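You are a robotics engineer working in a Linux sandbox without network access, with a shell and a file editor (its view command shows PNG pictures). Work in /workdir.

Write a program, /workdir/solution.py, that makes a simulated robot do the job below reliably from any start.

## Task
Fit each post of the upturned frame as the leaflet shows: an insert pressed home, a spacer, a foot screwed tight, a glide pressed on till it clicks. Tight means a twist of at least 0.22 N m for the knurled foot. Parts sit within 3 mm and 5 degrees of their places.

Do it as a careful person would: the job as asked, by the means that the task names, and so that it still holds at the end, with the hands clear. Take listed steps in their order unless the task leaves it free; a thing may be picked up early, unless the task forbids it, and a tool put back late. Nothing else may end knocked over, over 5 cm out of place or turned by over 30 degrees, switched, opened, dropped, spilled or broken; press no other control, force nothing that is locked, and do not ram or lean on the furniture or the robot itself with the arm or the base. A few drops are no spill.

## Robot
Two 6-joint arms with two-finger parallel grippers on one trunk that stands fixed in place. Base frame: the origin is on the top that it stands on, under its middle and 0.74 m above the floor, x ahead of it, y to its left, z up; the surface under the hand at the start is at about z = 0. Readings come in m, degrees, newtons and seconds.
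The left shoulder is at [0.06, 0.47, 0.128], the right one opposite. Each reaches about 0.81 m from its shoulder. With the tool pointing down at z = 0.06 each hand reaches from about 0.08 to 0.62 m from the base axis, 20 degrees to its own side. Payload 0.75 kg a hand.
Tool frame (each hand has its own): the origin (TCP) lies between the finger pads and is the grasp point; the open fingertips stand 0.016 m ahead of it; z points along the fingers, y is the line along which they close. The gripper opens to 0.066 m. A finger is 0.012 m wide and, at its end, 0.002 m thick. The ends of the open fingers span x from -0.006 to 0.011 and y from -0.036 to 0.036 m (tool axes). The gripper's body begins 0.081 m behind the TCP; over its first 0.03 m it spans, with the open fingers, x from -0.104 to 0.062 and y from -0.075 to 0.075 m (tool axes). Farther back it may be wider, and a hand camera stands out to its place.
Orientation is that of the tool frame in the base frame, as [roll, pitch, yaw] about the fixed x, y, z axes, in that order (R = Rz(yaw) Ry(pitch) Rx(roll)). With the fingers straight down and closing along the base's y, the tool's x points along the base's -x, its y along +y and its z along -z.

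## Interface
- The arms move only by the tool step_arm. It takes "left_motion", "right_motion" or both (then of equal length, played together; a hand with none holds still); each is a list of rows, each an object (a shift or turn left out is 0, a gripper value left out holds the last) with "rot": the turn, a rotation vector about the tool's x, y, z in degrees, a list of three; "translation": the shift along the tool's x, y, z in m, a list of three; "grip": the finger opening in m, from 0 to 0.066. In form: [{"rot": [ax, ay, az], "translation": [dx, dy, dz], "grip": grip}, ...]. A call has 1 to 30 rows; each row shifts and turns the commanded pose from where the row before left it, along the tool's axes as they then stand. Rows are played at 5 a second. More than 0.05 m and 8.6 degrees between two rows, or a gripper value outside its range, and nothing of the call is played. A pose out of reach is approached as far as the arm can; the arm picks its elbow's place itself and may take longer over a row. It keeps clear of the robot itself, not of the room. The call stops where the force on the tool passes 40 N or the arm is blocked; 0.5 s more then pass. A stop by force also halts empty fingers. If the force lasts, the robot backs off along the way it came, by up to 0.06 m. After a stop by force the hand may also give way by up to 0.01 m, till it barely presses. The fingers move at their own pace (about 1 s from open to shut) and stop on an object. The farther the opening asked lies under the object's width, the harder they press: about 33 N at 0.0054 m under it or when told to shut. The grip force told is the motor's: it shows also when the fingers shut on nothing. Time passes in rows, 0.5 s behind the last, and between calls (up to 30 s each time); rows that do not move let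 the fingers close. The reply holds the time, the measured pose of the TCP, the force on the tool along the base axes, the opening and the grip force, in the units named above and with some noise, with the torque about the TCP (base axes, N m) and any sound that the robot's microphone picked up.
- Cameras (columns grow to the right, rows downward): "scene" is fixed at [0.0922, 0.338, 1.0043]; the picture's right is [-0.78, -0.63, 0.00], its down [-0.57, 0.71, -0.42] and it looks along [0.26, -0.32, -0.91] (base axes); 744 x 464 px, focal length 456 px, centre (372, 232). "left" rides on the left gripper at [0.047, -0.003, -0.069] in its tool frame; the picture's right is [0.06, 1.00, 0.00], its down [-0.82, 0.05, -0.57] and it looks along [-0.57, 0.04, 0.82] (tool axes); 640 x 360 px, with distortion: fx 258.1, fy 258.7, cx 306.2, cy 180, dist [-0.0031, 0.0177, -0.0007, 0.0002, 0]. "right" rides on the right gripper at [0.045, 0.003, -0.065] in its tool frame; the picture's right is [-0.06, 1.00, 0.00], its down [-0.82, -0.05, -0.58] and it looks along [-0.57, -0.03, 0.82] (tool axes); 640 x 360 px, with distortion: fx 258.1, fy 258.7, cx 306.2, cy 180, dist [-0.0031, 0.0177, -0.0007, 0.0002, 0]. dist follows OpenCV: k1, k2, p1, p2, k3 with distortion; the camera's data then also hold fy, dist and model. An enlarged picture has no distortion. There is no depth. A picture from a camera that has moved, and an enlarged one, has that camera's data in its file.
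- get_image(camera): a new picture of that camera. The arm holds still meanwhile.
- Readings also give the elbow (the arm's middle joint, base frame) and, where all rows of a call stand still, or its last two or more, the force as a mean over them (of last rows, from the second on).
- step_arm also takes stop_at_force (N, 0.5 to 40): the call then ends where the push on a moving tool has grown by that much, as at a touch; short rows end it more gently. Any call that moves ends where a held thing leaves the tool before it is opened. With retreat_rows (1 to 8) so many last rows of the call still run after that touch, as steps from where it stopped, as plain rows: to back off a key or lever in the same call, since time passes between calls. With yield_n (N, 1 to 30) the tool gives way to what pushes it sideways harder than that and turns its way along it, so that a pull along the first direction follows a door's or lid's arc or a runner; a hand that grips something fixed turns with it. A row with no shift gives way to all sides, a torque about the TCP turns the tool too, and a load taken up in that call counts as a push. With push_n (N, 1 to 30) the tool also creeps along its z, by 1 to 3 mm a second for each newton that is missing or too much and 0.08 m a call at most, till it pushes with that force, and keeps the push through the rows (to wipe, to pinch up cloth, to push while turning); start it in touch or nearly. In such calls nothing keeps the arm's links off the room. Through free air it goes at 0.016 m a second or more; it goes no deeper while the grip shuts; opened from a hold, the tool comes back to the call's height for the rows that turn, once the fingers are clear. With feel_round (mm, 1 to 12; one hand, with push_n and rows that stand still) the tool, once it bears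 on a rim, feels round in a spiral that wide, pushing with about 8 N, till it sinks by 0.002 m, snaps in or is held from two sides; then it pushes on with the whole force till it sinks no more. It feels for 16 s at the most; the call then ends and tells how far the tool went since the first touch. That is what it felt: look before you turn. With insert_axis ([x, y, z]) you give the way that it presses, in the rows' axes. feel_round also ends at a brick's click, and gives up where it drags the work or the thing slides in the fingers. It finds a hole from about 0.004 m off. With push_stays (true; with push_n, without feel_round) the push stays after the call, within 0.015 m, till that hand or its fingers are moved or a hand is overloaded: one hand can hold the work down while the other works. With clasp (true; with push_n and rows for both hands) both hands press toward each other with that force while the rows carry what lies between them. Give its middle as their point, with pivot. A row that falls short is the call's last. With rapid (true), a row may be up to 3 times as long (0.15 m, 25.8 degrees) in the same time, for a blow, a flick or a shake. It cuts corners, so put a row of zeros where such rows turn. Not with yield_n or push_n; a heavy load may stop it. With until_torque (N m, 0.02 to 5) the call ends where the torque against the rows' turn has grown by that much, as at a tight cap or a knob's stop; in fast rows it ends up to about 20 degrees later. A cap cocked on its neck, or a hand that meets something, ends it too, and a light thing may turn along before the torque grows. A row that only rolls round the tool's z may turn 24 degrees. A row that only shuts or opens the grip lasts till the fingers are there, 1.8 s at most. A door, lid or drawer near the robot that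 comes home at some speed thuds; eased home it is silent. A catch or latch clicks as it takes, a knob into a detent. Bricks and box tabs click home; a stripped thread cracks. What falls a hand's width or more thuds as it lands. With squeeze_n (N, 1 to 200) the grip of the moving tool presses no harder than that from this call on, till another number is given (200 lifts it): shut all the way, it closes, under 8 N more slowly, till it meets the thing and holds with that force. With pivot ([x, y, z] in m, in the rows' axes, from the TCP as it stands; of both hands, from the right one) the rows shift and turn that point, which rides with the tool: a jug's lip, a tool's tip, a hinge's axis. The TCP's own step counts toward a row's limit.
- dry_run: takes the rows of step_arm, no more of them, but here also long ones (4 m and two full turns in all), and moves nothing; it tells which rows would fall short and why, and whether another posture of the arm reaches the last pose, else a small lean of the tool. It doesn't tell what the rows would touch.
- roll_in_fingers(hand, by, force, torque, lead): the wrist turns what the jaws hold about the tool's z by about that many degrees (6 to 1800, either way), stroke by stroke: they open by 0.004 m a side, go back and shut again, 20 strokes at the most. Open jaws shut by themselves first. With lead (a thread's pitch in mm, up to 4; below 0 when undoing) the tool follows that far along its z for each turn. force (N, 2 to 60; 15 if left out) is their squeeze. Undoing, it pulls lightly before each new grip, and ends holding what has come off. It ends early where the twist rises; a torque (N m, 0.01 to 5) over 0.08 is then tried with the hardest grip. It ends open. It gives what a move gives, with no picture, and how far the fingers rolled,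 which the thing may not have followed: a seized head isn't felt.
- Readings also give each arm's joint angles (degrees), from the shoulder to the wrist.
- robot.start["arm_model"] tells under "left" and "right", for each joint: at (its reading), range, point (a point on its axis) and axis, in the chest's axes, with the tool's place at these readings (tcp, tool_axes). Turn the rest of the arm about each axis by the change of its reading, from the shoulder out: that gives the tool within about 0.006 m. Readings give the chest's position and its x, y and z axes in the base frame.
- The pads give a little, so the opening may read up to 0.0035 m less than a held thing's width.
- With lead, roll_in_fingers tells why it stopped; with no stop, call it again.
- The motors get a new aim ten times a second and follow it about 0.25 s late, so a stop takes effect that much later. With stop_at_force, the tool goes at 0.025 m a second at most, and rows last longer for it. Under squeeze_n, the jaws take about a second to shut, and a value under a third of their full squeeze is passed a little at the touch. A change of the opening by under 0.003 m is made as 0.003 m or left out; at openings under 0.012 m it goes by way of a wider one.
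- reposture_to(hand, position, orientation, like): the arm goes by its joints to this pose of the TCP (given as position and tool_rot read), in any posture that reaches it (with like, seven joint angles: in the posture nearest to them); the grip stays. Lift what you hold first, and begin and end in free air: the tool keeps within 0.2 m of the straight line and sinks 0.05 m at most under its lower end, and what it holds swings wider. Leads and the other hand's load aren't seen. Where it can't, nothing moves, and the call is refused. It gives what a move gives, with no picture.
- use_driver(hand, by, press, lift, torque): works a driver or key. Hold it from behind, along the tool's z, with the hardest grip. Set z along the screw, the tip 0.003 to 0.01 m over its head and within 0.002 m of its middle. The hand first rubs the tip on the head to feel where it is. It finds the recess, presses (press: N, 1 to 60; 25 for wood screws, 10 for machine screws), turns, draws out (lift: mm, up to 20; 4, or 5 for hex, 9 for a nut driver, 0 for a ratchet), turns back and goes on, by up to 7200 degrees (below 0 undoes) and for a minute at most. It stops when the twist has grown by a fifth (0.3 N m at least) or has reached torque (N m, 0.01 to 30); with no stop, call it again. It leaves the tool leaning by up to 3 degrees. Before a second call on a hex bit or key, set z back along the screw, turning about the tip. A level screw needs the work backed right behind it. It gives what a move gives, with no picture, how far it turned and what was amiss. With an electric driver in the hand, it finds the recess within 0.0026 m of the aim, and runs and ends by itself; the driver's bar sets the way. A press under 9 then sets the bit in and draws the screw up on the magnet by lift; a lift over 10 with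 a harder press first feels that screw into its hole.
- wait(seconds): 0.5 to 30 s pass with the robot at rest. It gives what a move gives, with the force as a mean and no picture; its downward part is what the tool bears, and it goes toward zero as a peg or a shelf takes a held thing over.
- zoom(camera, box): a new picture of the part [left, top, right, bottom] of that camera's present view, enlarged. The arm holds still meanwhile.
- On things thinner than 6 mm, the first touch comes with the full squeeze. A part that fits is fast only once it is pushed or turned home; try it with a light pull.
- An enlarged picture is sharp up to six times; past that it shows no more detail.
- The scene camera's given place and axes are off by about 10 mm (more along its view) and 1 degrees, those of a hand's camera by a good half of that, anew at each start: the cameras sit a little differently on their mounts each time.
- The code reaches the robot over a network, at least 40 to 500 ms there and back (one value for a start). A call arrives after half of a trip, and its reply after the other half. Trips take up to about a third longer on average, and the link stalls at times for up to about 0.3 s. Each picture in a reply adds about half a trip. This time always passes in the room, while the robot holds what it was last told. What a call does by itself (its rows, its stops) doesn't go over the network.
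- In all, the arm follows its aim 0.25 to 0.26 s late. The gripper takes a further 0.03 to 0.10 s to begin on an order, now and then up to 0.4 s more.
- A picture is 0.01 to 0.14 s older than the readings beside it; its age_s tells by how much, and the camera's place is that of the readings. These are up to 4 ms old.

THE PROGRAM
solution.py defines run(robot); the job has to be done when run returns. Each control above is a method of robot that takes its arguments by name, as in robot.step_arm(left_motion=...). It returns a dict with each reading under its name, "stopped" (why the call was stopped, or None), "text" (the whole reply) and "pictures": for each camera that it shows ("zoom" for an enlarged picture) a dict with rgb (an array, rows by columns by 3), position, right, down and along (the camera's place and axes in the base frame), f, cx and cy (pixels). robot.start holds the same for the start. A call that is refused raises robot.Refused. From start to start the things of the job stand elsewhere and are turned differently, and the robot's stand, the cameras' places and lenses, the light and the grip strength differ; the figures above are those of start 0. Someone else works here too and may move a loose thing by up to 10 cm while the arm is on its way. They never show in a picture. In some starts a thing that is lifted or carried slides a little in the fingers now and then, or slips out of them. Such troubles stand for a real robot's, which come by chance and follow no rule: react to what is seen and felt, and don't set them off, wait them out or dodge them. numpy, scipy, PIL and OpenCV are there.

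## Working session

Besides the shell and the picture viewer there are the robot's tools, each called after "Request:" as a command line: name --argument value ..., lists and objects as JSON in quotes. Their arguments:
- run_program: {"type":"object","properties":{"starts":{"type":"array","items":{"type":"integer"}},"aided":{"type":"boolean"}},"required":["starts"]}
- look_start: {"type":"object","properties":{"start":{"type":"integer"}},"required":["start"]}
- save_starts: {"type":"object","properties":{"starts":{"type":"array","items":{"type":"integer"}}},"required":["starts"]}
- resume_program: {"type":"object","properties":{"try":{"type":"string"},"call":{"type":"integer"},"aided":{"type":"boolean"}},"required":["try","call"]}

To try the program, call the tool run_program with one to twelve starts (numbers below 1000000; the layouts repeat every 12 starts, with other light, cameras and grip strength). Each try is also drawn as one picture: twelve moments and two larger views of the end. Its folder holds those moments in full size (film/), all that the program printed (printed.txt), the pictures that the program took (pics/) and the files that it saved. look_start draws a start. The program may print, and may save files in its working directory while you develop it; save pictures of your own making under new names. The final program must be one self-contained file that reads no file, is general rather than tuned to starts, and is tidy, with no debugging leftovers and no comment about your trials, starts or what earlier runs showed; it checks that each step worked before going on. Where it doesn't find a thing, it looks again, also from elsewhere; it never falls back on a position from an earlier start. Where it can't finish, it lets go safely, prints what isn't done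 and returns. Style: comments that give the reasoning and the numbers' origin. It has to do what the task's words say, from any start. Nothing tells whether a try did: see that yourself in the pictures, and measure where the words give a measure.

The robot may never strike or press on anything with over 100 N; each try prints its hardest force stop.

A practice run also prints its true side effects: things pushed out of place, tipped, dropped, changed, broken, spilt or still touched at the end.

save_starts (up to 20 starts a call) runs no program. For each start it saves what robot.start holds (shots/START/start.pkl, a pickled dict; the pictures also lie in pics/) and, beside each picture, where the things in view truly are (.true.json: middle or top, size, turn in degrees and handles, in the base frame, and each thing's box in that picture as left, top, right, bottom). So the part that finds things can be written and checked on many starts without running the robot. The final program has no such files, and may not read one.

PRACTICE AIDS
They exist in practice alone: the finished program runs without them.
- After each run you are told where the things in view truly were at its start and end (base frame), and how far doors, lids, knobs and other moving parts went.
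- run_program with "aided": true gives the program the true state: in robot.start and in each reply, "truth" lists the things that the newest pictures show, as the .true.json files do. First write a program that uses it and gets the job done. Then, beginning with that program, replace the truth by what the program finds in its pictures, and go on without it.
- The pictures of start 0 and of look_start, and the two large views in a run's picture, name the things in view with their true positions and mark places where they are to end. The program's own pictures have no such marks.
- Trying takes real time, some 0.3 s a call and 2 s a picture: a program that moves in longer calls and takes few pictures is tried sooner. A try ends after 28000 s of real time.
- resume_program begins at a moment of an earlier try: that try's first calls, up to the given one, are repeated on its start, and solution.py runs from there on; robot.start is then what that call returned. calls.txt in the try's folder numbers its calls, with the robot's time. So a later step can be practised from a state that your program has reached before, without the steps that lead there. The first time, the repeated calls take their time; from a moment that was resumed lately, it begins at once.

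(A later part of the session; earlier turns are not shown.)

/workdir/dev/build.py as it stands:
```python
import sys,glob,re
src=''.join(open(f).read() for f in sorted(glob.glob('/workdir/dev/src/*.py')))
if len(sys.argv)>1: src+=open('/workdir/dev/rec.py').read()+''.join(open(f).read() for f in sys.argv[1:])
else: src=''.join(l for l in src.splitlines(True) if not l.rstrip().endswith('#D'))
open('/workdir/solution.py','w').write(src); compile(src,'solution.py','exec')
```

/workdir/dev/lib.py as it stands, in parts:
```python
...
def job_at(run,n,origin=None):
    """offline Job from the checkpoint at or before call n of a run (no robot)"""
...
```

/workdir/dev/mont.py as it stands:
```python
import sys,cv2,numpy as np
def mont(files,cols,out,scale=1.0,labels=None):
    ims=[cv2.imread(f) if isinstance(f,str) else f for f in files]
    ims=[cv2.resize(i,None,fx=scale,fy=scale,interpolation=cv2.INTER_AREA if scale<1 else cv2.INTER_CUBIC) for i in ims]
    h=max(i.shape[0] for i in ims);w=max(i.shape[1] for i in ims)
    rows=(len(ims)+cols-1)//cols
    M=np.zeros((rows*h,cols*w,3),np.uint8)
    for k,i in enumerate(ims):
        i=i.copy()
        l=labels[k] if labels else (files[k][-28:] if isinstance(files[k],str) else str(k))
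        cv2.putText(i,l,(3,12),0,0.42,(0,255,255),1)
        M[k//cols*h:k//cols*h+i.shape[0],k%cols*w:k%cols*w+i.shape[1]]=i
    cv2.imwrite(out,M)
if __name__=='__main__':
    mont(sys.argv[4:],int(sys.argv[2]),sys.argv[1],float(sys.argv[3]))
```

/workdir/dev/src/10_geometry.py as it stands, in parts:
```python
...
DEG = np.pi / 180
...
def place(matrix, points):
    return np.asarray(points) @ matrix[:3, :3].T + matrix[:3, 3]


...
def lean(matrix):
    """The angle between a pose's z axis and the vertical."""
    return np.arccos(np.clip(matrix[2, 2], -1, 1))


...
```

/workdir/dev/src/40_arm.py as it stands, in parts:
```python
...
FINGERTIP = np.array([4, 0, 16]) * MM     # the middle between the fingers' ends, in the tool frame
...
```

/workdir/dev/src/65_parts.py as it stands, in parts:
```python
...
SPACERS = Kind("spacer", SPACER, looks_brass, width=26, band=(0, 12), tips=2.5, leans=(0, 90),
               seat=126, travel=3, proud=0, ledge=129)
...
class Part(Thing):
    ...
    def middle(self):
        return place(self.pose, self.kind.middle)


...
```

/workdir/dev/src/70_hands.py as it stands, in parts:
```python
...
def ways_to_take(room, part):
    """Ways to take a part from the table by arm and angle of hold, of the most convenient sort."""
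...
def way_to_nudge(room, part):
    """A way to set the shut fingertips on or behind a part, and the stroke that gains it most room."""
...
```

```bash
cd /workdir; cat dev/src/40_arm.py dev/src/50_room.py
```

```text
# ---------------------------------------------------------------------------
# Arms
# ---------------------------------------------------------------------------

OPEN = 0.066
# How far each joint trails its aim for friction; measured on long moves in free air.
FRICTION = np.array([0.22, 0.36, 0.4, 0.08, 0.07, 0.3]) * DEG
# The joints' springs in N m per radian; from aim and force readings while pressing on a post.
STIFFNESS = np.array([43, 265, 227, 10, 37, 10])
FINGERTIP = np.array([4, 0, 16]) * MM     # the middle between the fingers' ends, in the tool frame
# A finger as its hand's camera sees it; y counts outward from the pad.
FINGER_OUTLINE = np.array([[9, 0, 16], [-1, 0, 16], [19.5, 24, -35], [-29, 10, -45],
                           [19.5, 90, -35], [-29, 90, -45]]) * MM


class Link:
    """The robot, its newest readings, and the sounds heard since `heard` was last emptied."""

    def __init__(self, robot):
        self.robot, self.readings, self.heard = robot, robot.start, ""

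    def call(self, name, **arguments):
        try:
            reply = getattr(self.robot, name)(**arguments)
        except self.robot.Refused as refusal:
            raise Trouble(f"{name} was refused: {refusal}") from None
        if "left_position" in reply:
            self.readings = reply
        self.heard += str(reply.get("heard", ""))
        if reply.get("heard") or reply.get("stopped"): P('    !',self.robot.n,reply.get("heard"),reply.get("stopped")) #D
        return reply

    def has_snapped(self):
        return "snap" in self.heard or "click" in self.heard


class Arm:
    """One arm: its geometry, what its readings are off by, and how to move it.

    Joint vectors hold: turn of the base, lean of the upper arm, bend of the elbow, roll of the
    forearm, bend of the wrist, roll of the tool. They are always as the motors read them; poses
    are always the true ones unless named "read".
    """

    def __init__(self, link, side):
        self.link, self.side = link, side
        start = link.robot.start
        model = start["arm_model"][side]
        points = np.array(model["point"])
        self.shoulder = points[1] + start["chest position"]
        self.lengths = np.linalg.norm(np.diff([*points[[1, 3, 5]], model["tcp"]], axis=0), axis=1)
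        # Six joint offsets, the shift of the arm's base, and shift and turn of the camera.
        self.errors, self.calibrated = np.zeros(15), False
        self.aim = self.solve(self.read_pose(), np.zeros(6))
        ranges = np.array(model["range"])[[0, 1, 3, 4, 5, 6]] * DEG
        pitching = np.array([0, 1, 1, 0, 1, 0])
        zero = (self.aim - np.array(model["at"])[[0, 1, 3, 4, 5, 6]] * DEG) * pitching
        self.limits = ranges + zero[:, None]
        # Leaning back any farther, the upper arm meets the base.
        self.limits[1, 0] = -75 * DEG
        self.mount = inverse(self.read_pose()) @ camera_pose(start["pictures"][side])
        # The joints are sent to `goal` by aiming at `aim`; `sense` is the way that each last moved.
        self.goal, self.sense, self.bias = self.aim, np.zeros(6), np.zeros(6)
        self.sure = self.parked = False
        self.pressing, self.load = 0.0, None
        self.first_view = self.view(start["pictures"][side])

    def links(self, joints):
        """Elbow, wrist and tool pose for joint angles."""
        base, upper, bend, roll, wrist_bend, tool_roll = joints
        elbow = shift(*self.shoulder) @ turn_z(base) @ turn_y(upper) @ shift(z=self.lengths[0])
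        wrist = elbow @ turn_y(bend) @ shift(z=self.lengths[1])
        tool = wrist @ turn_z(roll) @ turn_y(wrist_bend) @ turn_z(tool_roll) @ shift(z=self.lengths[2])
        return elbow[:3, 3], wrist[:3, 3], tool

    def solve(self, tool, near):
        """Joint angles for a tool pose (elbow up); beyond the arm's length the elbow is straight."""
        upper, fore, hand = self.lengths
        wrist = tool[:3, 3] - hand * tool[:3, 2] - self.shoulder
        span = np.linalg.norm(wrist)
        cosine = np.clip((span ** 2 - upper ** 2 - fore ** 2) / (2 * upper * fore), -1, 1)
        base, bend = heading(wrist), np.arccos(cosine)
        rise = np.arccos(wrist[2] / span) - np.arctan2(fore * np.sin(bend), upper + fore * cosine)
        rest = (turn_z(base) @ turn_y(rise + bend)).T @ pose(tool[:3, :3])
        joints = np.array([base, rise, bend, np.arctan2(rest[1, 2], rest[0, 2]), lean(rest),
                           np.arctan2(rest[2, 1], -rest[2, 0])])
        return near + wrap(joints - near)

    def tool_at(self, joints, errors=None):
        errors = self.errors if errors is None else errors
        return shift(*errors[6:9]) @ self.links(joints + errors[:6])[2]

    def camera_at(self, joints, errors=None):
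        errors = self.errors if errors is None else errors
        return self.tool_at(joints, errors) @ self.mount @ from_vector(errors[9:])

    def solve_true(self, tool, near=np.zeros(6)):
        return self.solve(shift(*-self.errors[6:9]) @ tool, near) - self.errors[:6]

    def joints_for(self, tool, spare=6 * DEG):
        """Joint angles that put the tool there with some range to spare, or None."""
        joints = self.solve_true(tool)
        within = np.all((joints > self.limits[:, 0] + spare) & (joints < self.limits[:, 1] - spare))
        # A nearly straight elbow or wrist swings about for small moves of the tool.
        return joints if within and min(joints[2], joints[4]) > 2.5 * spare else None

    def reading(self, name):
        return self.link.readings[f"{self.side}_{name}"]

    def read_pose(self):
        attitude = Rotation.from_euler("xyz", self.reading("tool_rot"), degrees=True)
        return pose(attitude.as_matrix(), self.reading("position"))

    @property
    def joints(self):
        return self.solve(self.read_pose(), self.aim)

    @property
    def tool(self):
        return self.tool_at(self.joints)

    @property
    def opening(self):
        return self.reading("grip_width")

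    def lead(self, joints):
        """How far the aim has to lie from joint angles for the joints to come to rest there."""
        elbow, wrist, tool = self.links(joints)
        forearm, hand = wrist - elbow, tool[:3, 2]
        across = turn_z(joints[0])[:3, 1]
        axes = [across, across, unit(forearm), unit(np.cross(forearm, hand))]
        # Weights pull on the shoulder, elbow, forearm and wrist; these levers give degrees of sag.
        weights = [2.3 * (elbow - self.shoulder) + 1.7 * forearm + 0.25 * hand,
                   1.8 * forearm + 0.25 * hand, 0.6 * hand, 0.6 * hand]
        sag = (np.cross(weights, UP) * axes).sum(axis=1) * DEG
        # What the fingertips press on bends the joints the other way. Aiming lower instead would
        # push sideways as well, by up to half as much.
        levers = place(tool, FINGERTIP) - np.array([self.shoulder, elbow, wrist, wrist])
        give = (np.cross(levers, UP) * axes).sum(axis=1) * self.pressing / STIFFNESS[1:5]
        return np.r_[0, sag - give, 0] + FRICTION * self.sense + self.bias

    def rows_through(self, path, pace=1.0):
        """Rows that take the joints along a path, of at most 30 mm and 6 degrees times the pace."""
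        rows, last = [], self.links(self.aim)[2]
        for goal in path:
            fine = [self.links(joints)[2] for joints in np.linspace(self.goal, goal, 5)]
            steps = np.array([to_vector(inverse(a) @ b) for a, b in zip(fine, fine[1:])])
            length = 4 * max(np.linalg.norm(steps[:, :3], axis=1).max() / (30 * MM),
                             np.linalg.norm(steps[:, 3:], axis=1).max() / (6 * DEG))
            self.sense = np.where(np.abs(goal - self.goal) > 0.06 * DEG, np.sign(goal - self.goal), self.sense)
            for joints in np.linspace(self.goal, goal, int(length / pace) + 2)[1:]:
                self.aim = joints + self.lead(joints)
                following = self.links(self.aim)[2]
                step = to_vector(inverse(last) @ following)
                rows.append({"translation": step[:3].tolist(), "rot": (step[3:] / DEG).tolist()})
                last = following
            self.goal = goal
        return rows

    def play(self, rows, **options):
        for first in range(0, len(rows), 30):
            reply = self.link.call("step_arm", **{f"{self.side}_motion": rows[first:first + 30]},
                                   **options)
            fell_short = "out of reach" in reply["text"]
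            if reply["stopped"] or fell_short or "push_n" in options:
                self.lose_aim()
            if self.load and not self.load.is_held():
                raise Trouble(f"the {self.load.kind.name} has slipped out of the fingers")
            if fell_short:
                raise Trouble(f"the {self.side} hand was sent where it cannot go")
            if reply["stopped"]:
                break
        return reply

    def lose_aim(self):
        """After a stop or a felt move, the robot aims at about where the tool has got to."""
        self.goal, self.sure, self.pressing = self.joints, False, 0.0
        self.aim = self.goal + self.lead(self.goal)

    def regain_aim(self):
        """Rows only shift the aim, so where it is unknown it is set anew; only in free air."""
        if not self.sure:
            self.goal, self.sense, self.bias = self.joints, np.zeros(6), np.zeros(6)
            self.aim = self.goal + self.lead(self.goal)
            aim = self.links(self.aim)[2]
            self.link.call("reposture_to", hand=self.side, position=aim[:3, 3].tolist(),
                           orientation=Rotation.from_matrix(aim[:3, :3]).as_euler("xyz", degrees=True).tolist(),
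                           like=list(self.reading("joint angles")))
            self.sure = True

    def follow(self, path, pace=1.0, **options):
        return self.play(self.rows_through(path, pace), **options)

    def line(self, *tools):
        """Joint vectors along straight lines from the present goal through tool poses."""
        path, joints = [], self.goal
        for start, end in zip((self.tool_at(joints), *tools), tools):
            for share in np.linspace(0, 1, int(distance(start, end) / (25 * MM)) + 2)[1:]:
                joints = self.solve_true(between(start, end, share), joints)
                path.append(joints)
        return path

    def go(self, *tools, pace=0.4, **options):
        return self.follow(self.line(*tools), pace, **options)

    def miss(self, tool):
        """Where the fingertips are from where they should be."""
        return place(self.tool, FINGERTIP) - place(tool, FINGERTIP)

    def come_down_to(self, tool, tolerance, tries=4, back=UP, depth_counts=0.7):
        """Come slowly to a pose from 8 mm back, again with the aim put right, until it is met.

        A joint that is only nudged sticks and jumps, so each one gets a run-up that is longer than
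        its friction. The end of such a move repeats to about 1 mm.
        """
        goal = self.solve_true(tool, self.goal)
        run_up = self.solve_true(shift(*8 * MM * back) @ tool, goal) - goal
        rise = np.array([place(self.tool_at(goal + step), FINGERTIP) - place(tool, FINGERTIP)
                         for step in np.eye(6) * DEG]) @ back
        least = 1.5 * FRICTION + 0.1 * DEG
        run_up = np.where(np.abs(run_up) > least, run_up, np.where(rise < -0.2 * MM, -least, least))
        for attempt in range(tries):
            if attempt:
                self.bias = self.bias + max(1 - 0.2 * attempt, 0.5) * (goal - self.joints)
            rows = self.rows_through([goal + run_up], 0.3) + [{}]
            self.sense = -np.sign(run_up)
            rows += self.rows_through(np.linspace(goal + run_up, goal, 13)[1:])
            stopped = self.play(rows, stop_at_force=25)["stopped"]
            miss = self.miss(tool)
            short = miss @ back
            if not attempt: first=short #D
            # In free air the hand ends up to 13 mm off at full reach, but feels next to nothing.
            if stopped or short > (6 if self.reading("ft_force") @ back > 8 else 20) * MM:
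                raise Trouble(f"the {self.side} hand met something {short / MM:.0f} mm too early")
            if np.linalg.norm(miss - (1 - depth_counts) * short * back) < tolerance * (1 + attempt / 4):
                break
        P('   cdt',attempt+1,(miss*1e3).round(1),round(first*1e3,1)) #D

    def sink_to(self, tool):
        """Go straight down by steps to a pose's height; tells if nothing was in the way."""
        while self.miss(tool)[2] > 0.7 * MM:
            # In free air the tool stays up to 5 mm above its aim and feels up to 6 N.
            aimed = self.tool_at(self.goal)
            if self.miss(aimed)[2] > 6 * MM or self.reading("ft_force")[2] > 9:
                return False
            step = np.clip(self.miss(tool)[2], 1.5 * MM, 3.5 * MM)
            if self.go(shift(z=-step) @ aimed, pace=0.07, stop_at_force=25)["stopped"]:
                return False
        return True

    def is_allowed(self, path, opening):
        """Whether the robot's own check for self-collision lets the arm go along a path."""
        corners = [self.goal, *path]
        path = np.vstack([np.linspace(a, b, 28 // len(path) + 1)[1:] for a, b in zip(corners, corners[1:])])
        rows = [dict(row, grip=float(opening)) for row in copy.copy(self).rows_through(path, pace=100)]
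        return "short" not in self.link.call("dry_run", **{f"{self.side}_motion": rows})["text"]

    def back_off(self):
        """Take a hand that is down among things straight up."""
        self.pressing = 0
        tool = self.tool_at(self.goal)
        if tool[2, 3] < 0.22:
            self.go(shift(z=40 * MM) @ tool, pace=0.3)

    def press(self, force):
        """Go over gently to pressing straight down with about that force."""
        rows = []
        for self.pressing in np.linspace(self.pressing, force, int(abs(force - self.pressing) / 3) + 2)[1:]:
            rows += self.rows_through([self.goal])
        self.play(rows + [{}] * 3)

    def grip(self, opening, **options):
        return self.play([{"grip": float(opening)}], **options)

    def look(self):
        # The joints creep on for a moment after a move, and a picture is up to 0.14 s old.
        self.play([{}])
        return self.view(self.link.call("get_image", camera=self.side)["pictures"][self.side])

    def view(self, picture):
        view = View(picture)
        # The camera's given place and the tool's reading disagree by up to 1 mm. Moves are judged
        # by the reading, so views are placed by it as well.
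        view.arm, view.opening, view.joints = self, self.opening, self.joints
        return self.register(view)

    def preview(self, joints):
        """A stand-in for the view from other joint angles, to tell what it would show."""
        view = copy.copy(self.first_view)
        view.pose = self.camera_at(joints)
        return view

    def register(self, view):
        """Give a view its camera's true pose, and blank out the fingers."""
        view.pose, view.hidden = self.camera_at(view.joints), np.zeros_like(view.hidden)
        for side in (1, -1):
            corners = (FINGER_OUTLINE + [0, view.opening / 2, 0]) * [1, side, 1]
            pixels = view.project(place(self.tool_at(view.joints), corners))
            cv2.fillConvexPoly(view.hidden, cv2.convexHull(pixels.round().astype(np.int32)), 255)
        # The fingers are 0.09 m from the camera, so each mm that it is off moves them 3 pixels.
        margin = 6 if self.calibrated else 25
        view.hidden = cv2.dilate(view.hidden, cv2.getStructuringElement(cv2.MORPH_ELLIPSE, (2 * margin + 1,) * 2))
        return view


# ---------------------------------------------------------------------------
# Keeping clear
# ---------------------------------------------------------------------------

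CLUTTER_TOP = 45 * MM    # nothing that lies about on the table (tubes, block, parts) is higher
BODY_MARGIN = 5 * MM     # the hand's body is known less well than its fingertips
FOREARM_RADIUS, UPPER_ARM_RADIUS = 35 * MM, 55 * MM

# Spheres (x, y, z, radius in mm, tool frame) round crossbar, cameras, motor and wrist.
HAND_BODY = np.array([(x, y, -96, 19) for x in (-9, 9) for y in (-58, -29, 0, 29, 58)]
                     + [(-88, 0, -108, 31), (-50, 0, -118, 22), (49, 0, -80, 18),
                        (-6, 0, -120, 36), (0, 0, -160, 32)]) * MM


def finger_spheres(opening):
    """Spheres round the two wedge-shaped fingers."""
    spheres = []
    for back in (1, 8, 17, 28, 40, 54, 74):
        radius = 1 + 0.235 * min(back, 60)
        low, high = max(-2 - 0.44 * back, -27), min(9 + 0.3 * back, 25)
        spheres += [(x, side * (opening / 2 / MM + radius), 16 - back, radius)
                    for x in np.linspace(low + radius, high - radius, 3) for side in (1, -1)]
    return np.array(spheres) * MM


def block(x_range, y_range, top):
    """An upright box on the table, as an obstacle; sizes in m."""
    (x0, x1), (y0, y1) = x_range, y_range
    box = Prism((x1 - x0) / 2 / MM, (y1 - y0) / 2 / MM, 1, -100, top / MM)
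    return Thing(Shape([box]), shift((x0 + x1) / 2, (y0 + y1) / 2))


# About how far each joint moves the hand's outermost parts per radian.
JOINT_LEVERS = np.array([0.5, 0.5, 0.35, 0.2, 0.2, 0.12])


def detours():
    """Joint offsets for two via points: none, higher and higher arches, then swerves at random."""
    # Leaning the upper arm back lifts the hand and never takes it out of reach.
    lift = np.array([0, -1, 0, 0, 0, 0])
    for lifts in sorted(itertools.product((0, 6, 12, 20, 30, 42), repeat=2), key=sum):
        yield np.outer(lifts, lift) * DEG
    random = np.random.default_rng(0)
    for size in np.linspace(10, 35, 400) * DEG:
        yield size * (lift + random.normal(size=(2, 6)) * [0.4, 0.5, 0.7, 0.2, 0.6, 0.7])


class Room:
    """What is known to stand on the table, and ways round it."""

    def __init__(self, arms):
        self.arms = arms
        # The robot refuses to bring a hand nearer to an arm's base than this, as dry runs tell.
        mount = Shape([disc(109, 0, 45), disc(98, 0, 80), disc(82, 0, 105), disc(64, 0, 155)])
        self.robot = [Thing(Shape([disc(50, 0, 900)]), np.eye(4))]
        self.robot += [Thing(mount, shift(*arm.shoulder[:2])) for arm in arms]
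        # Until frame and leaflets are found, all the space that they might take up is avoided.
        self.unexplored = [block((-1, 1), (-1, 1), 0.15), block((0.49, 1), (-1, 1), 0.28)]
        self.frame, self.leaflet = None, []
        self.loose, self.fitted = [], []
        # Tool poses at which a grasp has failed, and the place where a part last went missing.
        self.balked, self.lost_at = [], None

    def tall_things(self):
        return ([self.frame] if self.frame else []) + self.leaflet + self.fitted

    def clearance(self, arm, path, opening, ignore=(), load=None):
        """For each joint vector, how far the arm (with a load) is from everything."""
        fingers = finger_spheres(opening)
        if load:
            fingers = np.vstack([fingers, load.spheres()])
        hand = np.vstack([fingers, HAND_BODY])
        radii = np.r_[hand[:, 3], np.full(6, FOREARM_RADIUS)]

        def centres_at(joints):
            elbow, wrist, tool = arm.links(joints)
            return np.vstack([place(tool, hand[:, :3]), np.linspace(wrist, elbow, 6)])

        centres = np.array([centres_at(joints + arm.errors[:6]) for joints in path]) + arm.errors[6:9]
        is_body = np.arange(len(radii)) >= len(fingers)
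        gaps = np.where(is_body, centres[..., 2] - CLUTTER_TOP / 2, np.inf)
        for thing in self.unexplored + self.tall_things() + self.loose:
            if thing not in ignore:
                gaps = np.minimum(gaps, thing.gap(centres))
        gaps -= is_body * BODY_MARGIN
        # The robot keeps clear of itself by its own readings, so those count here.
        centres = np.array([centres_at(joints) for joints in path])
        for thing in self.robot:
            gaps = np.minimum(gaps, thing.gap(centres))
        upper = unit(centres[:, -1:] - arm.shoulder)
        reach = centres[:, :len(hand)] - arm.shoulder
        aside = reach - upper * np.maximum((reach * upper).sum(axis=2, keepdims=True), 0)
        gaps[:, :len(hand)] = np.minimum(gaps[:, :len(hand)], np.linalg.norm(aside, axis=2) - UPPER_ARM_RADIUS)
        return (gaps - radii).min(axis=1)

    def route(self, arm, goal):
        """Joint vectors that lead to the goal with room to spare."""
        start, opening = arm.joints, arm.opening
        ends = self.clearance(arm, [start, goal], opening, load=arm.load)
        tips = [place(arm.tool_at(joints), FINGERTIP)[2] for joints in (start, goal)]
        for detour in detours():
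            vias = np.clip([start, goal] + detour, *(arm.limits + np.array([6, -6]) * DEG).T)
            corners = [start, *vias, goal]
            path = np.vstack([np.linspace(a, b, int(np.abs(b - a) @ JOINT_LEVERS / (20 * MM)) + 2)
                              for a, b in zip(corners, corners[1:])])
            # The tool trails and sags on the way, so it needs 25 mm, and less only near its ends.
            along = np.r_[0, np.cumsum(np.abs(np.diff(path, axis=0)) @ JOINT_LEVERS)]
            needed = np.minimum(25 * MM, np.minimum(ends[0] + along / 8, ends[1] + (along[-1] - along) / 8))
            heights = np.array([place(arm.tool_at(joints), FINGERTIP)[2] for joints in path])
            if (vias[:, [2, 4]].min() > 10 * DEG and heights.min() > min(2 * CLUTTER_TOP, *tips) - 3 * MM
                    and np.all(self.clearance(arm, path, opening, load=arm.load) > needed - 3 * MM)):
                return [*vias, goal]
        raise Trouble(f"the {arm.side} hand has no free way")

    def travel(self, arm, goal):
        """Take an arm to joint angles; the other one makes way first."""
        for other in self.arms:
            if other is not arm and not other.parked:
                self.park(other)
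        self.move(arm, goal)

    def move(self, arm, goal):
        arm.regain_aim()
        arm.bias, arm.parked = np.zeros(6), False
        stopped = arm.follow(self.route(arm, goal))["stopped"]
        if stopped:
            raise Trouble(f"the {arm.side} arm was stopped on its way: {stopped}")

    def park(self, arm):
        """Put the hand high up, ahead of its own shoulder and a little outward."""
        outward = np.sign(arm.shoulder[1]) * 12 * DEG
        spot = arm.shoulder[:2] + 0.28 * np.array([np.cos(outward), np.sin(outward)])
        self.move(arm, arm.joints_for(shift(*spot, 0.30) @ tool_attitude(outward, 15 * DEG)))
        arm.parked = True
```

```bash
cd /workdir; cat > /tmp/w/t1.py <<'E'
exec(open('/workdir/dev/lib.py').read())
import time
job=job_at('018_start3',149); room=job.room
for a in job.arms: a.is_allowed=lambda *x: True
sp=[p for p in room.loose if p.kind is SPACERS]
print([p.middle for p in sp])
p=min(sp,key=lambda p:p.middle[0])
t=time.time(); w,s=way_to_nudge(room,p); print(time.time()-t, w and (w.arm.side,w.cost,place(w.tool,FINGERTIP)-p.middle,lean(w.tool)/DEG),s)
t=time.time(); ws=ways_to_take(room,p); print(time.time()-t,len(ws))
E
python /tmp/w/t1.py
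```

```text
[array([0.1307, 0.3573, 0.0063]), array([0.6009, 0.4063, 0.0055]), array([0.447 , 0.2497, 0.005 ]), array([0.3254, 0.4198, 0.0053])]
6.42153787612915 ('left', np.float64(-21.942530996644614), array([-0.    , -0.    ,  0.0056]), np.float64(150.4213927380739)) [ 0.0322 -0.0138  0.    ]
1.9133830070495605 5
```

```bash
cd /workdir/dev; python build.py e0.py; ls -la ../solution.py
```

```text
-rw-r--r-- 1 agent agent 118459 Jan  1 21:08 ../solution.py
```

Request:
run_program --starts '[3,8,2,10,11,9]' --aided true

```text
start 3: the program ran to its end; ended at 2686 s after 1131 calls; force stops 0; side effects: none; picture: runs/020_start3/film.png
truly, at the start (base frame, m): upturned stool frame middle [0.232, 0.18, 0.06], turned 166.0 degrees; brass spacer middle [0.605, 0.41, 0.006], turned -21.0 degrees; brass spacer middle [0.451, 0.252, 0.006], turned 116.0 degrees; brass spacer middle [0.329, 0.422, 0.006], turned 106.0 degrees; brass spacer middle [0.136, 0.358, 0.006], turned -126.0 degrees; push-in insert middle [0.47, 0.366, 0.015], turned 10.0 degrees; knurled foot middle [0.281, -0.027, 0.02], turned 1.0 degrees; rubber glide middle [0.426, 0.018, 0.006], turned 177.0 degrees; push-in insert middle [0.462, 0.16, 0.015], turned -166.0 degrees; knurled foot middle [0.437, -0.045, 0.02], turned -24.0 degrees; rubber glide middle [0.35, -0.023, 0.006], turned 17.0 degrees; push-in insert middle [0.219, 0.379, 0.015], turned 40.0 degrees; knurled foot middle [0.143, -0.061, 0.02], turned 45.0 degrees; rubber glide middle [0.471, 0.094, 0.006], turned -175.0 degrees; push-in insert middle [0.405, 0.433, 0.015], turned -93.0 degrees; knurled foot middle [0.455, -0.136, 0.02], turned 20.0 degrees
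truly, at the end (base frame, m): upturned stool frame middle [0.231, 0.182, 0.06], turned 166.0 degrees; brass spacer middle [0.091, 0.139, 0.132], turned 114.0 degrees; brass spacer middle [0.335, 0.079, 0.132], turned 70.0 degrees; push-in insert middle [0.127, 0.285, 0.115], turned -104.0 degrees; knurled foot middle [0.127, 0.285, 0.14], turned 0.0 degrees; rubber glide middle [0.091, 0.139, 0.16], turned 144.0 degrees; push-in insert middle [0.091, 0.139, 0.115], turned -104.0 degrees; knurled foot middle [0.091, 0.139, 0.14], turned -53.0 degrees; rubber glide middle [0.127, 0.285, 0.16], turned 3.0 degrees; push-in insert middle [0.334, 0.079, 0.115], turned 76.0 degrees; knurled foot middle [0.37, 0.225, 0.14], turned 73.0 degrees; rubber glide middle [0.37, 0.225, 0.16], turned -176.0 degrees; push-in insert middle [0.37, 0.225, 0.115], turned -104.0 degrees; knurled foot middle [0.334, 0.079, 0.14], turned 1.0 degrees; rubber glide middle [0.334, 0.079, 0.16], turned -166.0 degrees; short tube middle [0.285, -0.43, 0.013], turned 0.0 degrees
Setback: no hand can get at the spacer.
Setback: no hand can get at the spacer.
Setback: no hand can get at the spacer.
Setback: the left hand met something 11 mm too early.

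start 8: the program ran to its end; ended at 2574 s after 1137 calls; force stops 1, the hardest at 40 N; side effects: none; picture: runs/020_start8/film.png
truly, at the start (base frame, m): upturned stool frame middle [0.342, 0.123, 0.06], turned -89.0 degrees; brass spacer middle [0.243, 0.305, 0.006], turned 105.0 degrees; brass spacer middle [0.638, 0.387, 0.006], turned -111.0 degrees; brass spacer middle [0.205, 0.254, 0.006], turned 161.0 degrees; brass spacer middle [0.192, 0.441, 0.006], turned -85.0 degrees; push-in insert middle [0.19, 0.371, 0.015], turned 66.0 degrees; knurled foot middle [0.145, 0.162, 0.02], turned -66.0 degrees; rubber glide middle [0.466, -0.118, 0.006], turned -14.0 degrees; push-in insert middle [0.47, 0.34, 0.015], turned -122.0 degrees; knurled foot middle [0.157, -0.15, 0.02], turned 105.0 degrees; rubber glide middle [0.537, -0.189, 0.006], turned 132.0 degrees; push-in insert middle [0.401, 0.379, 0.015], turned -77.0 degrees; knurled foot middle [0.18, -0.027, 0.02], turned -153.0 degrees; rubber glide middle [0.481, 0.012, 0.006], turned 24.0 degrees; push-in insert middle [0.299, 0.404, 0.015], turned -171.0 degrees; knurled foot middle [0.442, -0.22, 0.02], turned 20.0 degrees
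truly, at the end (base frame, m): upturned stool frame middle [0.342, 0.123, 0.06], turned -89.0 degrees; push-in insert middle [0.419, -0.001, 0.115], turned -179.0 degrees; knurled foot middle [0.265, 0.247, 0.14], turned -37.0 degrees; rubber glide middle [0.269, -0.003, 0.16], turned 31.0 degrees; push-in insert middle [0.415, 0.249, 0.115], turned -179.0 degrees; knurled foot middle [0.269, -0.003, 0.14], turned 117.0 degrees; rubber glide middle [0.265, 0.247, 0.16], turned -123.0 degrees; push-in insert middle [0.269, -0.003, 0.115], turned -179.0 degrees; knurled foot middle [0.415, 0.249, 0.14], turned -49.0 degrees; rubber glide middle [0.415, 0.249, 0.16], turned 105.0 degrees; push-in insert middle [0.265, 0.247, 0.115], turned 91.0 degrees; knurled foot middle [0.419, -0.001, 0.14], turned 36.0 degrees; rubber glide middle [0.419, -0.001, 0.16], turned 160.0 degrees; short tube middle [0.285, -0.43, 0.013], turned 0.0 degrees; short tube middle [0.445, -0.43, 0.013], turned 0.0 degrees; long tube middle [0.365, -0.36, 0.013], turned 0.0 degrees
Setback: the fingers closed to 0 mm, not on the spacer.
Setback: the spacer is no longer where it was.
Setback: the glide does not snap in.
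Setback: the frame is not where it was.
Setback: the frame is not where it was.

start 2: the program ran to its end; ended at 2459 s after 983 calls; force stops 0; side effects: none; picture: runs/020_start2/film.png
truly, at the start (base frame, m): upturned stool frame middle [0.411, 0.098, 0.06], turned 87.0 degrees; brass spacer middle [0.427, 0.299, 0.006], turned 38.0 degrees; brass spacer middle [0.306, 0.437, 0.006], turned -21.0 degrees; brass spacer middle [0.305, 0.345, 0.006], turned 24.0 degrees; brass spacer middle [0.415, 0.367, 0.006], turned -177.0 degrees; push-in insert middle [0.484, 0.473, 0.015], turned 116.0 degrees; knurled foot middle [0.635, -0.161, 0.02], turned -69.0 degrees; rubber glide middle [0.4, -0.146, 0.006], turned -73.0 degrees; push-in insert middle [0.205, 0.299, 0.015], turned -156.0 degrees; knurled foot middle [0.17, 0.0, 0.02], turned 51.0 degrees; rubber glide middle [0.434, -0.219, 0.006], turned 14.0 degrees; push-in insert middle [0.241, 0.18, 0.015], turned 155.0 degrees; knurled foot middle [0.485, -0.139, 0.02], turned 36.0 degrees; rubber glide middle [0.241, 0.048, 0.006], turned 159.0 degrees; push-in insert middle [0.365, 0.301, 0.015], turned -166.0 degrees; knurled foot middle [0.136, -0.162, 0.02], turned 72.0 degrees
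truly, at the end (base frame, m): upturned stool frame middle [0.411, 0.098, 0.06], turned 88.0 degrees; brass spacer middle [0.427, 0.299, 0.006], turned 38.0 degrees; push-in insert middle [0.491, 0.22, 0.115], turned 177.0 degrees; knurled foot middle [0.635, -0.161, 0.02], turned -69.0 degrees; rubber glide middle [0.4, -0.146, 0.006], turned -73.0 degrees; push-in insert middle [0.341, 0.226, 0.115], turned -92.0 degrees; knurled foot middle [0.491, 0.22, 0.14], turned 91.0 degrees; rubber glide middle [0.331, -0.024, 0.16], turned -20.0 degrees; push-in insert middle [0.481, -0.03, 0.116], turned 178.0 degrees; knurled foot middle [0.331, -0.024, 0.14], turned -12.0 degrees; rubber glide middle [0.491, 0.22, 0.16], turned -73.0 degrees; push-in insert middle [0.331, -0.024, 0.115], turned 177.0 degrees; knurled foot middle [0.341, 0.226, 0.14], turned -122.0 degrees; rubber glide middle [0.341, 0.226, 0.16], turned 4.0 degrees; short tube middle [0.285, -0.43, 0.013], turned 0.0 degrees; short tube middle [0.445, -0.43, 0.013], turned 0.0 degrees
Setback: the insert is not on its post.
Setback: no insert was found.
Setback: no insert was found.
Setback: no insert was found.
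Not done on post 3: insert, spacer, foot, glide.

start 10: the program ran to its end; ended at 2469 s after 1034 calls; force stops 0; side effects: none; picture: runs/020_start10/film.png
truly, at the start (base frame, m): upturned stool frame middle [0.335, 0.165, 0.06], turned -90.0 degrees; brass spacer middle [0.379, 0.436, 0.006], turned 30.0 degrees; brass spacer middle [0.44, 0.364, 0.006], turned -18.0 degrees; brass spacer middle [0.454, 0.455, 0.006], turned -111.0 degrees; brass spacer middle [0.39, 0.374, 0.006], turned 77.0 degrees; push-in insert middle [0.285, 0.368, 0.015], turned 111.0 degrees; knurled foot middle [0.477, 0.128, 0.02], turned -97.0 degrees; rubber glide middle [0.146, 0.055, 0.006], turned -146.0 degrees; push-in insert middle [0.255, 0.462, 0.015], turned -72.0 degrees; knurled foot middle [0.428, -0.112, 0.02], turned 28.0 degrees; rubber glide middle [0.573, -0.098, 0.006], turned -3.0 degrees; push-in insert middle [0.542, 0.483, 0.015], turned -23.0 degrees; knurled foot middle [0.302, -0.029, 0.02], turned 111.0 degrees; rubber glide middle [0.41, -0.039, 0.006], turned -99.0 degrees; knurled foot middle [0.189, -0.119, 0.02], turned -88.0 degrees; rubber glide middle [0.437, -0.159, 0.006], turned 12.0 degrees
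truly, at the end (base frame, m): upturned stool frame middle [0.334, 0.165, 0.06], turned -90.0 degrees; brass spacer middle [0.409, 0.04, 0.132], turned 49.0 degrees; push-in insert middle [0.409, 0.04, 0.115], turned -90.0 degrees; knurled foot middle [0.259, 0.04, 0.14], turned -179.0 degrees; rubber glide middle [0.409, 0.04, 0.16], turned 27.0 degrees; push-in insert middle [0.259, 0.04, 0.115], turned -90.0 degrees; knurled foot middle [0.409, 0.04, 0.14], turned -148.0 degrees; rubber glide middle [0.259, 0.04, 0.16], turned 39.0 degrees; short tube middle [0.285, -0.38, 0.013], turned 0.0 degrees; short tube middle [0.445, -0.38, 0.013], turned 0.0 degrees; long tube middle [0.365, -0.31, 0.013], turned 0.0 degrees; welding leaflet middle [0.639, -0.615, 0.133], turned -90.0 degrees; long tube middle [0.365, -0.25, 0.013], turned 0.0 degrees; clamp strap middle [0.425, -0.85, 0.006], turned -90.0 degrees
Setback: the spacer has slipped out of the fingers.
Setback: the left hand was sent where it cannot go.

start 11: the program ran to its end; ended at 2554 s after 1103 calls; force stops 0; side effects: none; picture: runs/020_start11/film.png
truly, at the start (base frame, m): upturned stool frame middle [0.241, 0.079, 0.06], turned -82.0 degrees; brass spacer middle [0.141, 0.36, 0.006], turned 42.0 degrees; brass spacer middle [0.39, 0.02, 0.006], turned -144.0 degrees; brass spacer middle [0.372, 0.34, 0.006], turned 146.0 degrees; brass spacer middle [0.194, 0.359, 0.006], turned -121.0 degrees; push-in insert middle [0.49, 0.354, 0.015], turned -179.0 degrees; knurled foot middle [0.334, -0.249, 0.02], turned -85.0 degrees; rubber glide middle [0.391, 0.252, 0.006], turned -88.0 degrees; push-in insert middle [0.338, 0.458, 0.015], turned -151.0 degrees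; knurled foot middle [0.503, -0.168, 0.02], turned -111.0 degrees; rubber glide middle [0.583, -0.204, 0.006], turned -5.0 degrees; push-in insert middle [0.465, 0.458, 0.015], turned -98.0 degrees; knurled foot middle [0.323, -0.128, 0.024], turned -93.0 degrees; rubber glide middle [0.449, 0.085, 0.006], turned -38.0 degrees; push-in insert middle [0.465, 0.239, 0.015], turned 133.0 degrees; knurled foot middle [0.483, -0.061, 0.02], turned 121.0 degrees
truly, at the end (base frame, m): upturned stool frame middle [0.24, 0.079, 0.06], turned -82.0 degrees; brass spacer middle [0.333, -0.034, 0.132], turned 87.0 degrees; push-in insert middle [0.148, 0.192, 0.115], turned -172.0 degrees; knurled foot middle [0.184, -0.055, 0.14], turned -64.0 degrees; rubber glide middle [0.148, 0.192, 0.16], turned -147.0 degrees; push-in insert middle [0.332, -0.034, 0.115], turned 98.0 degrees; knurled foot middle [0.332, -0.034, 0.14], turned -8.0 degrees; rubber glide middle [0.332, -0.034, 0.16], turned 18.0 degrees; push-in insert middle [0.297, 0.213, 0.115], turned -172.0 degrees; knurled foot middle [0.297, 0.213, 0.14], turned 151.0 degrees; rubber glide middle [0.297, 0.213, 0.16], turned -45.0 degrees; push-in insert middle [0.184, -0.055, 0.115], turned 98.0 degrees; knurled foot middle [0.148, 0.192, 0.14], turned 7.0 degrees; rubber glide middle [0.184, -0.055, 0.16], turned 57.0 degrees; short tube middle [0.285, -0.43, 0.013], turned 0.0 degrees; short tube middle [0.445, -0.43, 0.013], turned 0.0 degrees
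Setback: the fingers closed to 0 mm, not on the spacer.
Setback: the spacer is no longer where it was.
Setback: the foot has slipped out of the fingers.

start 9: the program ran to its end; ended at 2716 s after 1108 calls; force stops 0; side effects: none; picture: runs/020_start9/film.png
truly, at the start (base frame, m): upturned stool frame middle [0.335, 0.165, 0.06], turned -90.0 degrees; brass spacer middle [0.446, 0.416, 0.006], turned -28.0 degrees; brass spacer middle [0.592, 0.455, 0.006], turned 139.0 degrees; brass spacer middle [0.376, 0.411, 0.006], turned -54.0 degrees; brass spacer middle [0.18, 0.397, 0.006], turned -99.0 degrees; push-in insert middle [0.277, 0.513, 0.015], turned -122.0 degrees; knurled foot middle [0.074, -0.2, 0.02], turned 105.0 degrees; rubber glide middle [0.12, -0.122, 0.006], turned -2.0 degrees; push-in insert middle [0.474, 0.291, 0.015], turned 42.0 degrees; knurled foot middle [0.406, -0.142, 0.02], turned 67.0 degrees; rubber glide middle [0.411, -0.066, 0.006], turned 42.0 degrees; push-in insert middle [0.249, 0.377, 0.015], turned 103.0 degrees; knurled foot middle [0.141, 0.176, 0.02], turned 95.0 degrees; rubber glide middle [0.491, 0.179, 0.006], turned 74.0 degrees; push-in insert middle [0.163, 0.286, 0.015], turned -85.0 degrees; knurled foot middle [0.191, 0.074, 0.02], turned 45.0 degrees
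truly, at the end (base frame, m): upturned stool frame middle [0.334, 0.165, 0.06], turned -90.0 degrees; push-in insert middle [0.409, 0.04, 0.115], turned 90.0 degrees; knurled foot middle [0.409, 0.04, 0.14], turned 158.0 degrees; rubber glide middle [0.259, 0.29, 0.16], turned -30.0 degrees; push-in insert middle [0.409, 0.29, 0.115], turned 180.0 degrees; knurled foot middle [0.259, 0.04, 0.14], turned 96.0 degrees; rubber glide middle [0.409, 0.04, 0.16], turned 61.0 degrees; push-in insert middle [0.259, 0.04, 0.115], turned 0.0 degrees; knurled foot middle [0.259, 0.29, 0.14], turned -144.0 degrees; rubber glide middle [0.409, 0.29, 0.16], turned 104.0 degrees; push-in insert middle [0.259, 0.29, 0.115], turned 90.0 degrees; knurled foot middle [0.409, 0.29, 0.14], turned -121.0 degrees; rubber glide middle [0.259, 0.04, 0.16], turned -135.0 degrees; short tube middle [0.285, -0.38, 0.013], turned 0.0 degrees; short tube middle [0.445, -0.38, 0.013], turned 0.0 degrees; long tube middle [0.365, -0.31, 0.013], turned 0.0 degrees
Setback: the fingers closed to 0 mm, not on the spacer.
Setback: the spacer is no longer where it was.
```

```bash
cd /workdir; grep -n -B14 -A3 TROUBLE runs/020_start2/out.txt | cut -c1-260 | head -60; tail -1 runs/020_start*/out.txt
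```

```text
2-CK 63
3- choose [[26, 12, 11, 11], [29, 21, 17, 16], [54, 48, 30, 48], [28, 11, 11, 10]] [10, 10, 20, 10]
4- take 69 insert right [240. 180.  25.] 30 10 18 1.71 [-0.3 -0.8 -1.5] 1.6
5-   cdt 4 [-0.7 -0.2 -1.7] 4.3
6-  gripped 0.0368 32.5
7-  load 80 0.58 179 [-0.1 -0.3 -0.4  0.3 -0.9  0.6]
8-  post 80 0.9 220 [-0.1  0.5  0.3 -0.   0.1  0. ]
9-   cdt 2 [-0.1 -0.4 -0.4] -1.1
10-  over 83 [-0.1 -0.4 22.1]
11-  in [ 0.9  0.  18.3] [-1.1, -1.8, 9.3]
12-  down 10.3 [ 0.4  0.4 10.8] [1.7, -0.8, 5.8]
13-CK 92
14-  post 96 0.91 323 [-0.2  0.2  0.3 -0.1  0.1 -0.1]
15-  top 96 insert (np.float64(0.7), np.float32(0.53), [0.1, -0.0, 1.2, 0.0]) (np.float64(0.8), np.float32(0.54), [0.2, -0.2, 1.2, 1.5]) [('i', [481, -30, 116], 0)]
16:TROUBLE 96 the insert is not on its post
17- choose [[26, 12, 11], [29, 21, 16], [54, 48, 48], [28, 11, 10]] [10, 10, 20, 10]
18- take 103 insert left [364. 300.  24.] 20 11 18 1.76 [-0.6  0.1 -0.2] 0.2
19-   cdt 1 [-0.8  0.2  1.2] 1.2
--
62-   cdt 2 [ 0.3 -0.4  0.8] 1.4
63-  over 206 [ 0.3 -0.4 23.3]
64-  down 6.3 [-0.2 -0.2  7. ] [2.7, -0.8, 0.6]
65-CK 214
66-  post 218 0.92 109 [-0.1  0.1 -0.5 -0.1 -0.1 -0. ]
67-  top 218 insert (np.float64(0.82), np.float32(0.79), [0.1, 0.0, 1.9, 0.0]) (np.float64(0.81), np.float32(0.8), [0.5, 0.2, 0.8, 2.2]) [('i', [492, 220, 116], 0)]
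68-   cdt 2 [-0.5  0.7  0.3] 2.4
69-   press 10 [1.8, -1.6, 14.0] [-1.   0.3  1.4]
70-   press 16 [-0.6, 0.0, 17.5] [-1.1  0.2  1.3]
71-    ! 228 snap None
72-   press 22 [2.3, -1.7, 26.7] [-1.2  0.4  0.3]
73-  post 234 0.92 109 [-0.3  0.2 -0.4 -0.  -0.  -0. ]
74-  top 234 insert (np.float64(0.8), np.float32(0.8), [0.1, 0.1, 0.5, 0.0]) (np.float64(0.8), np.float32(0.8), [0.4, 0.3, -0.6, 1.8]) [('i', [492, 220, 115], 0)]
75-CK 234
76:TROUBLE 276 no insert was found
77:TROUBLE 323 no insert was found
78:TROUBLE 369 no insert was found
79- choose [[22, 10, 10, 10], [22, 14, 14, 14], [22, 10, 10, 10]] [10, 10, 9]
80- take 374 spacer left [304. 344.   6.] 10 2 18 1.67 [-0.2  0.2  0.2] 0.1
81-   cdt 3 [ 0.3 -1.   0.8] 2.4tail: option used in invalid context -- 1
```

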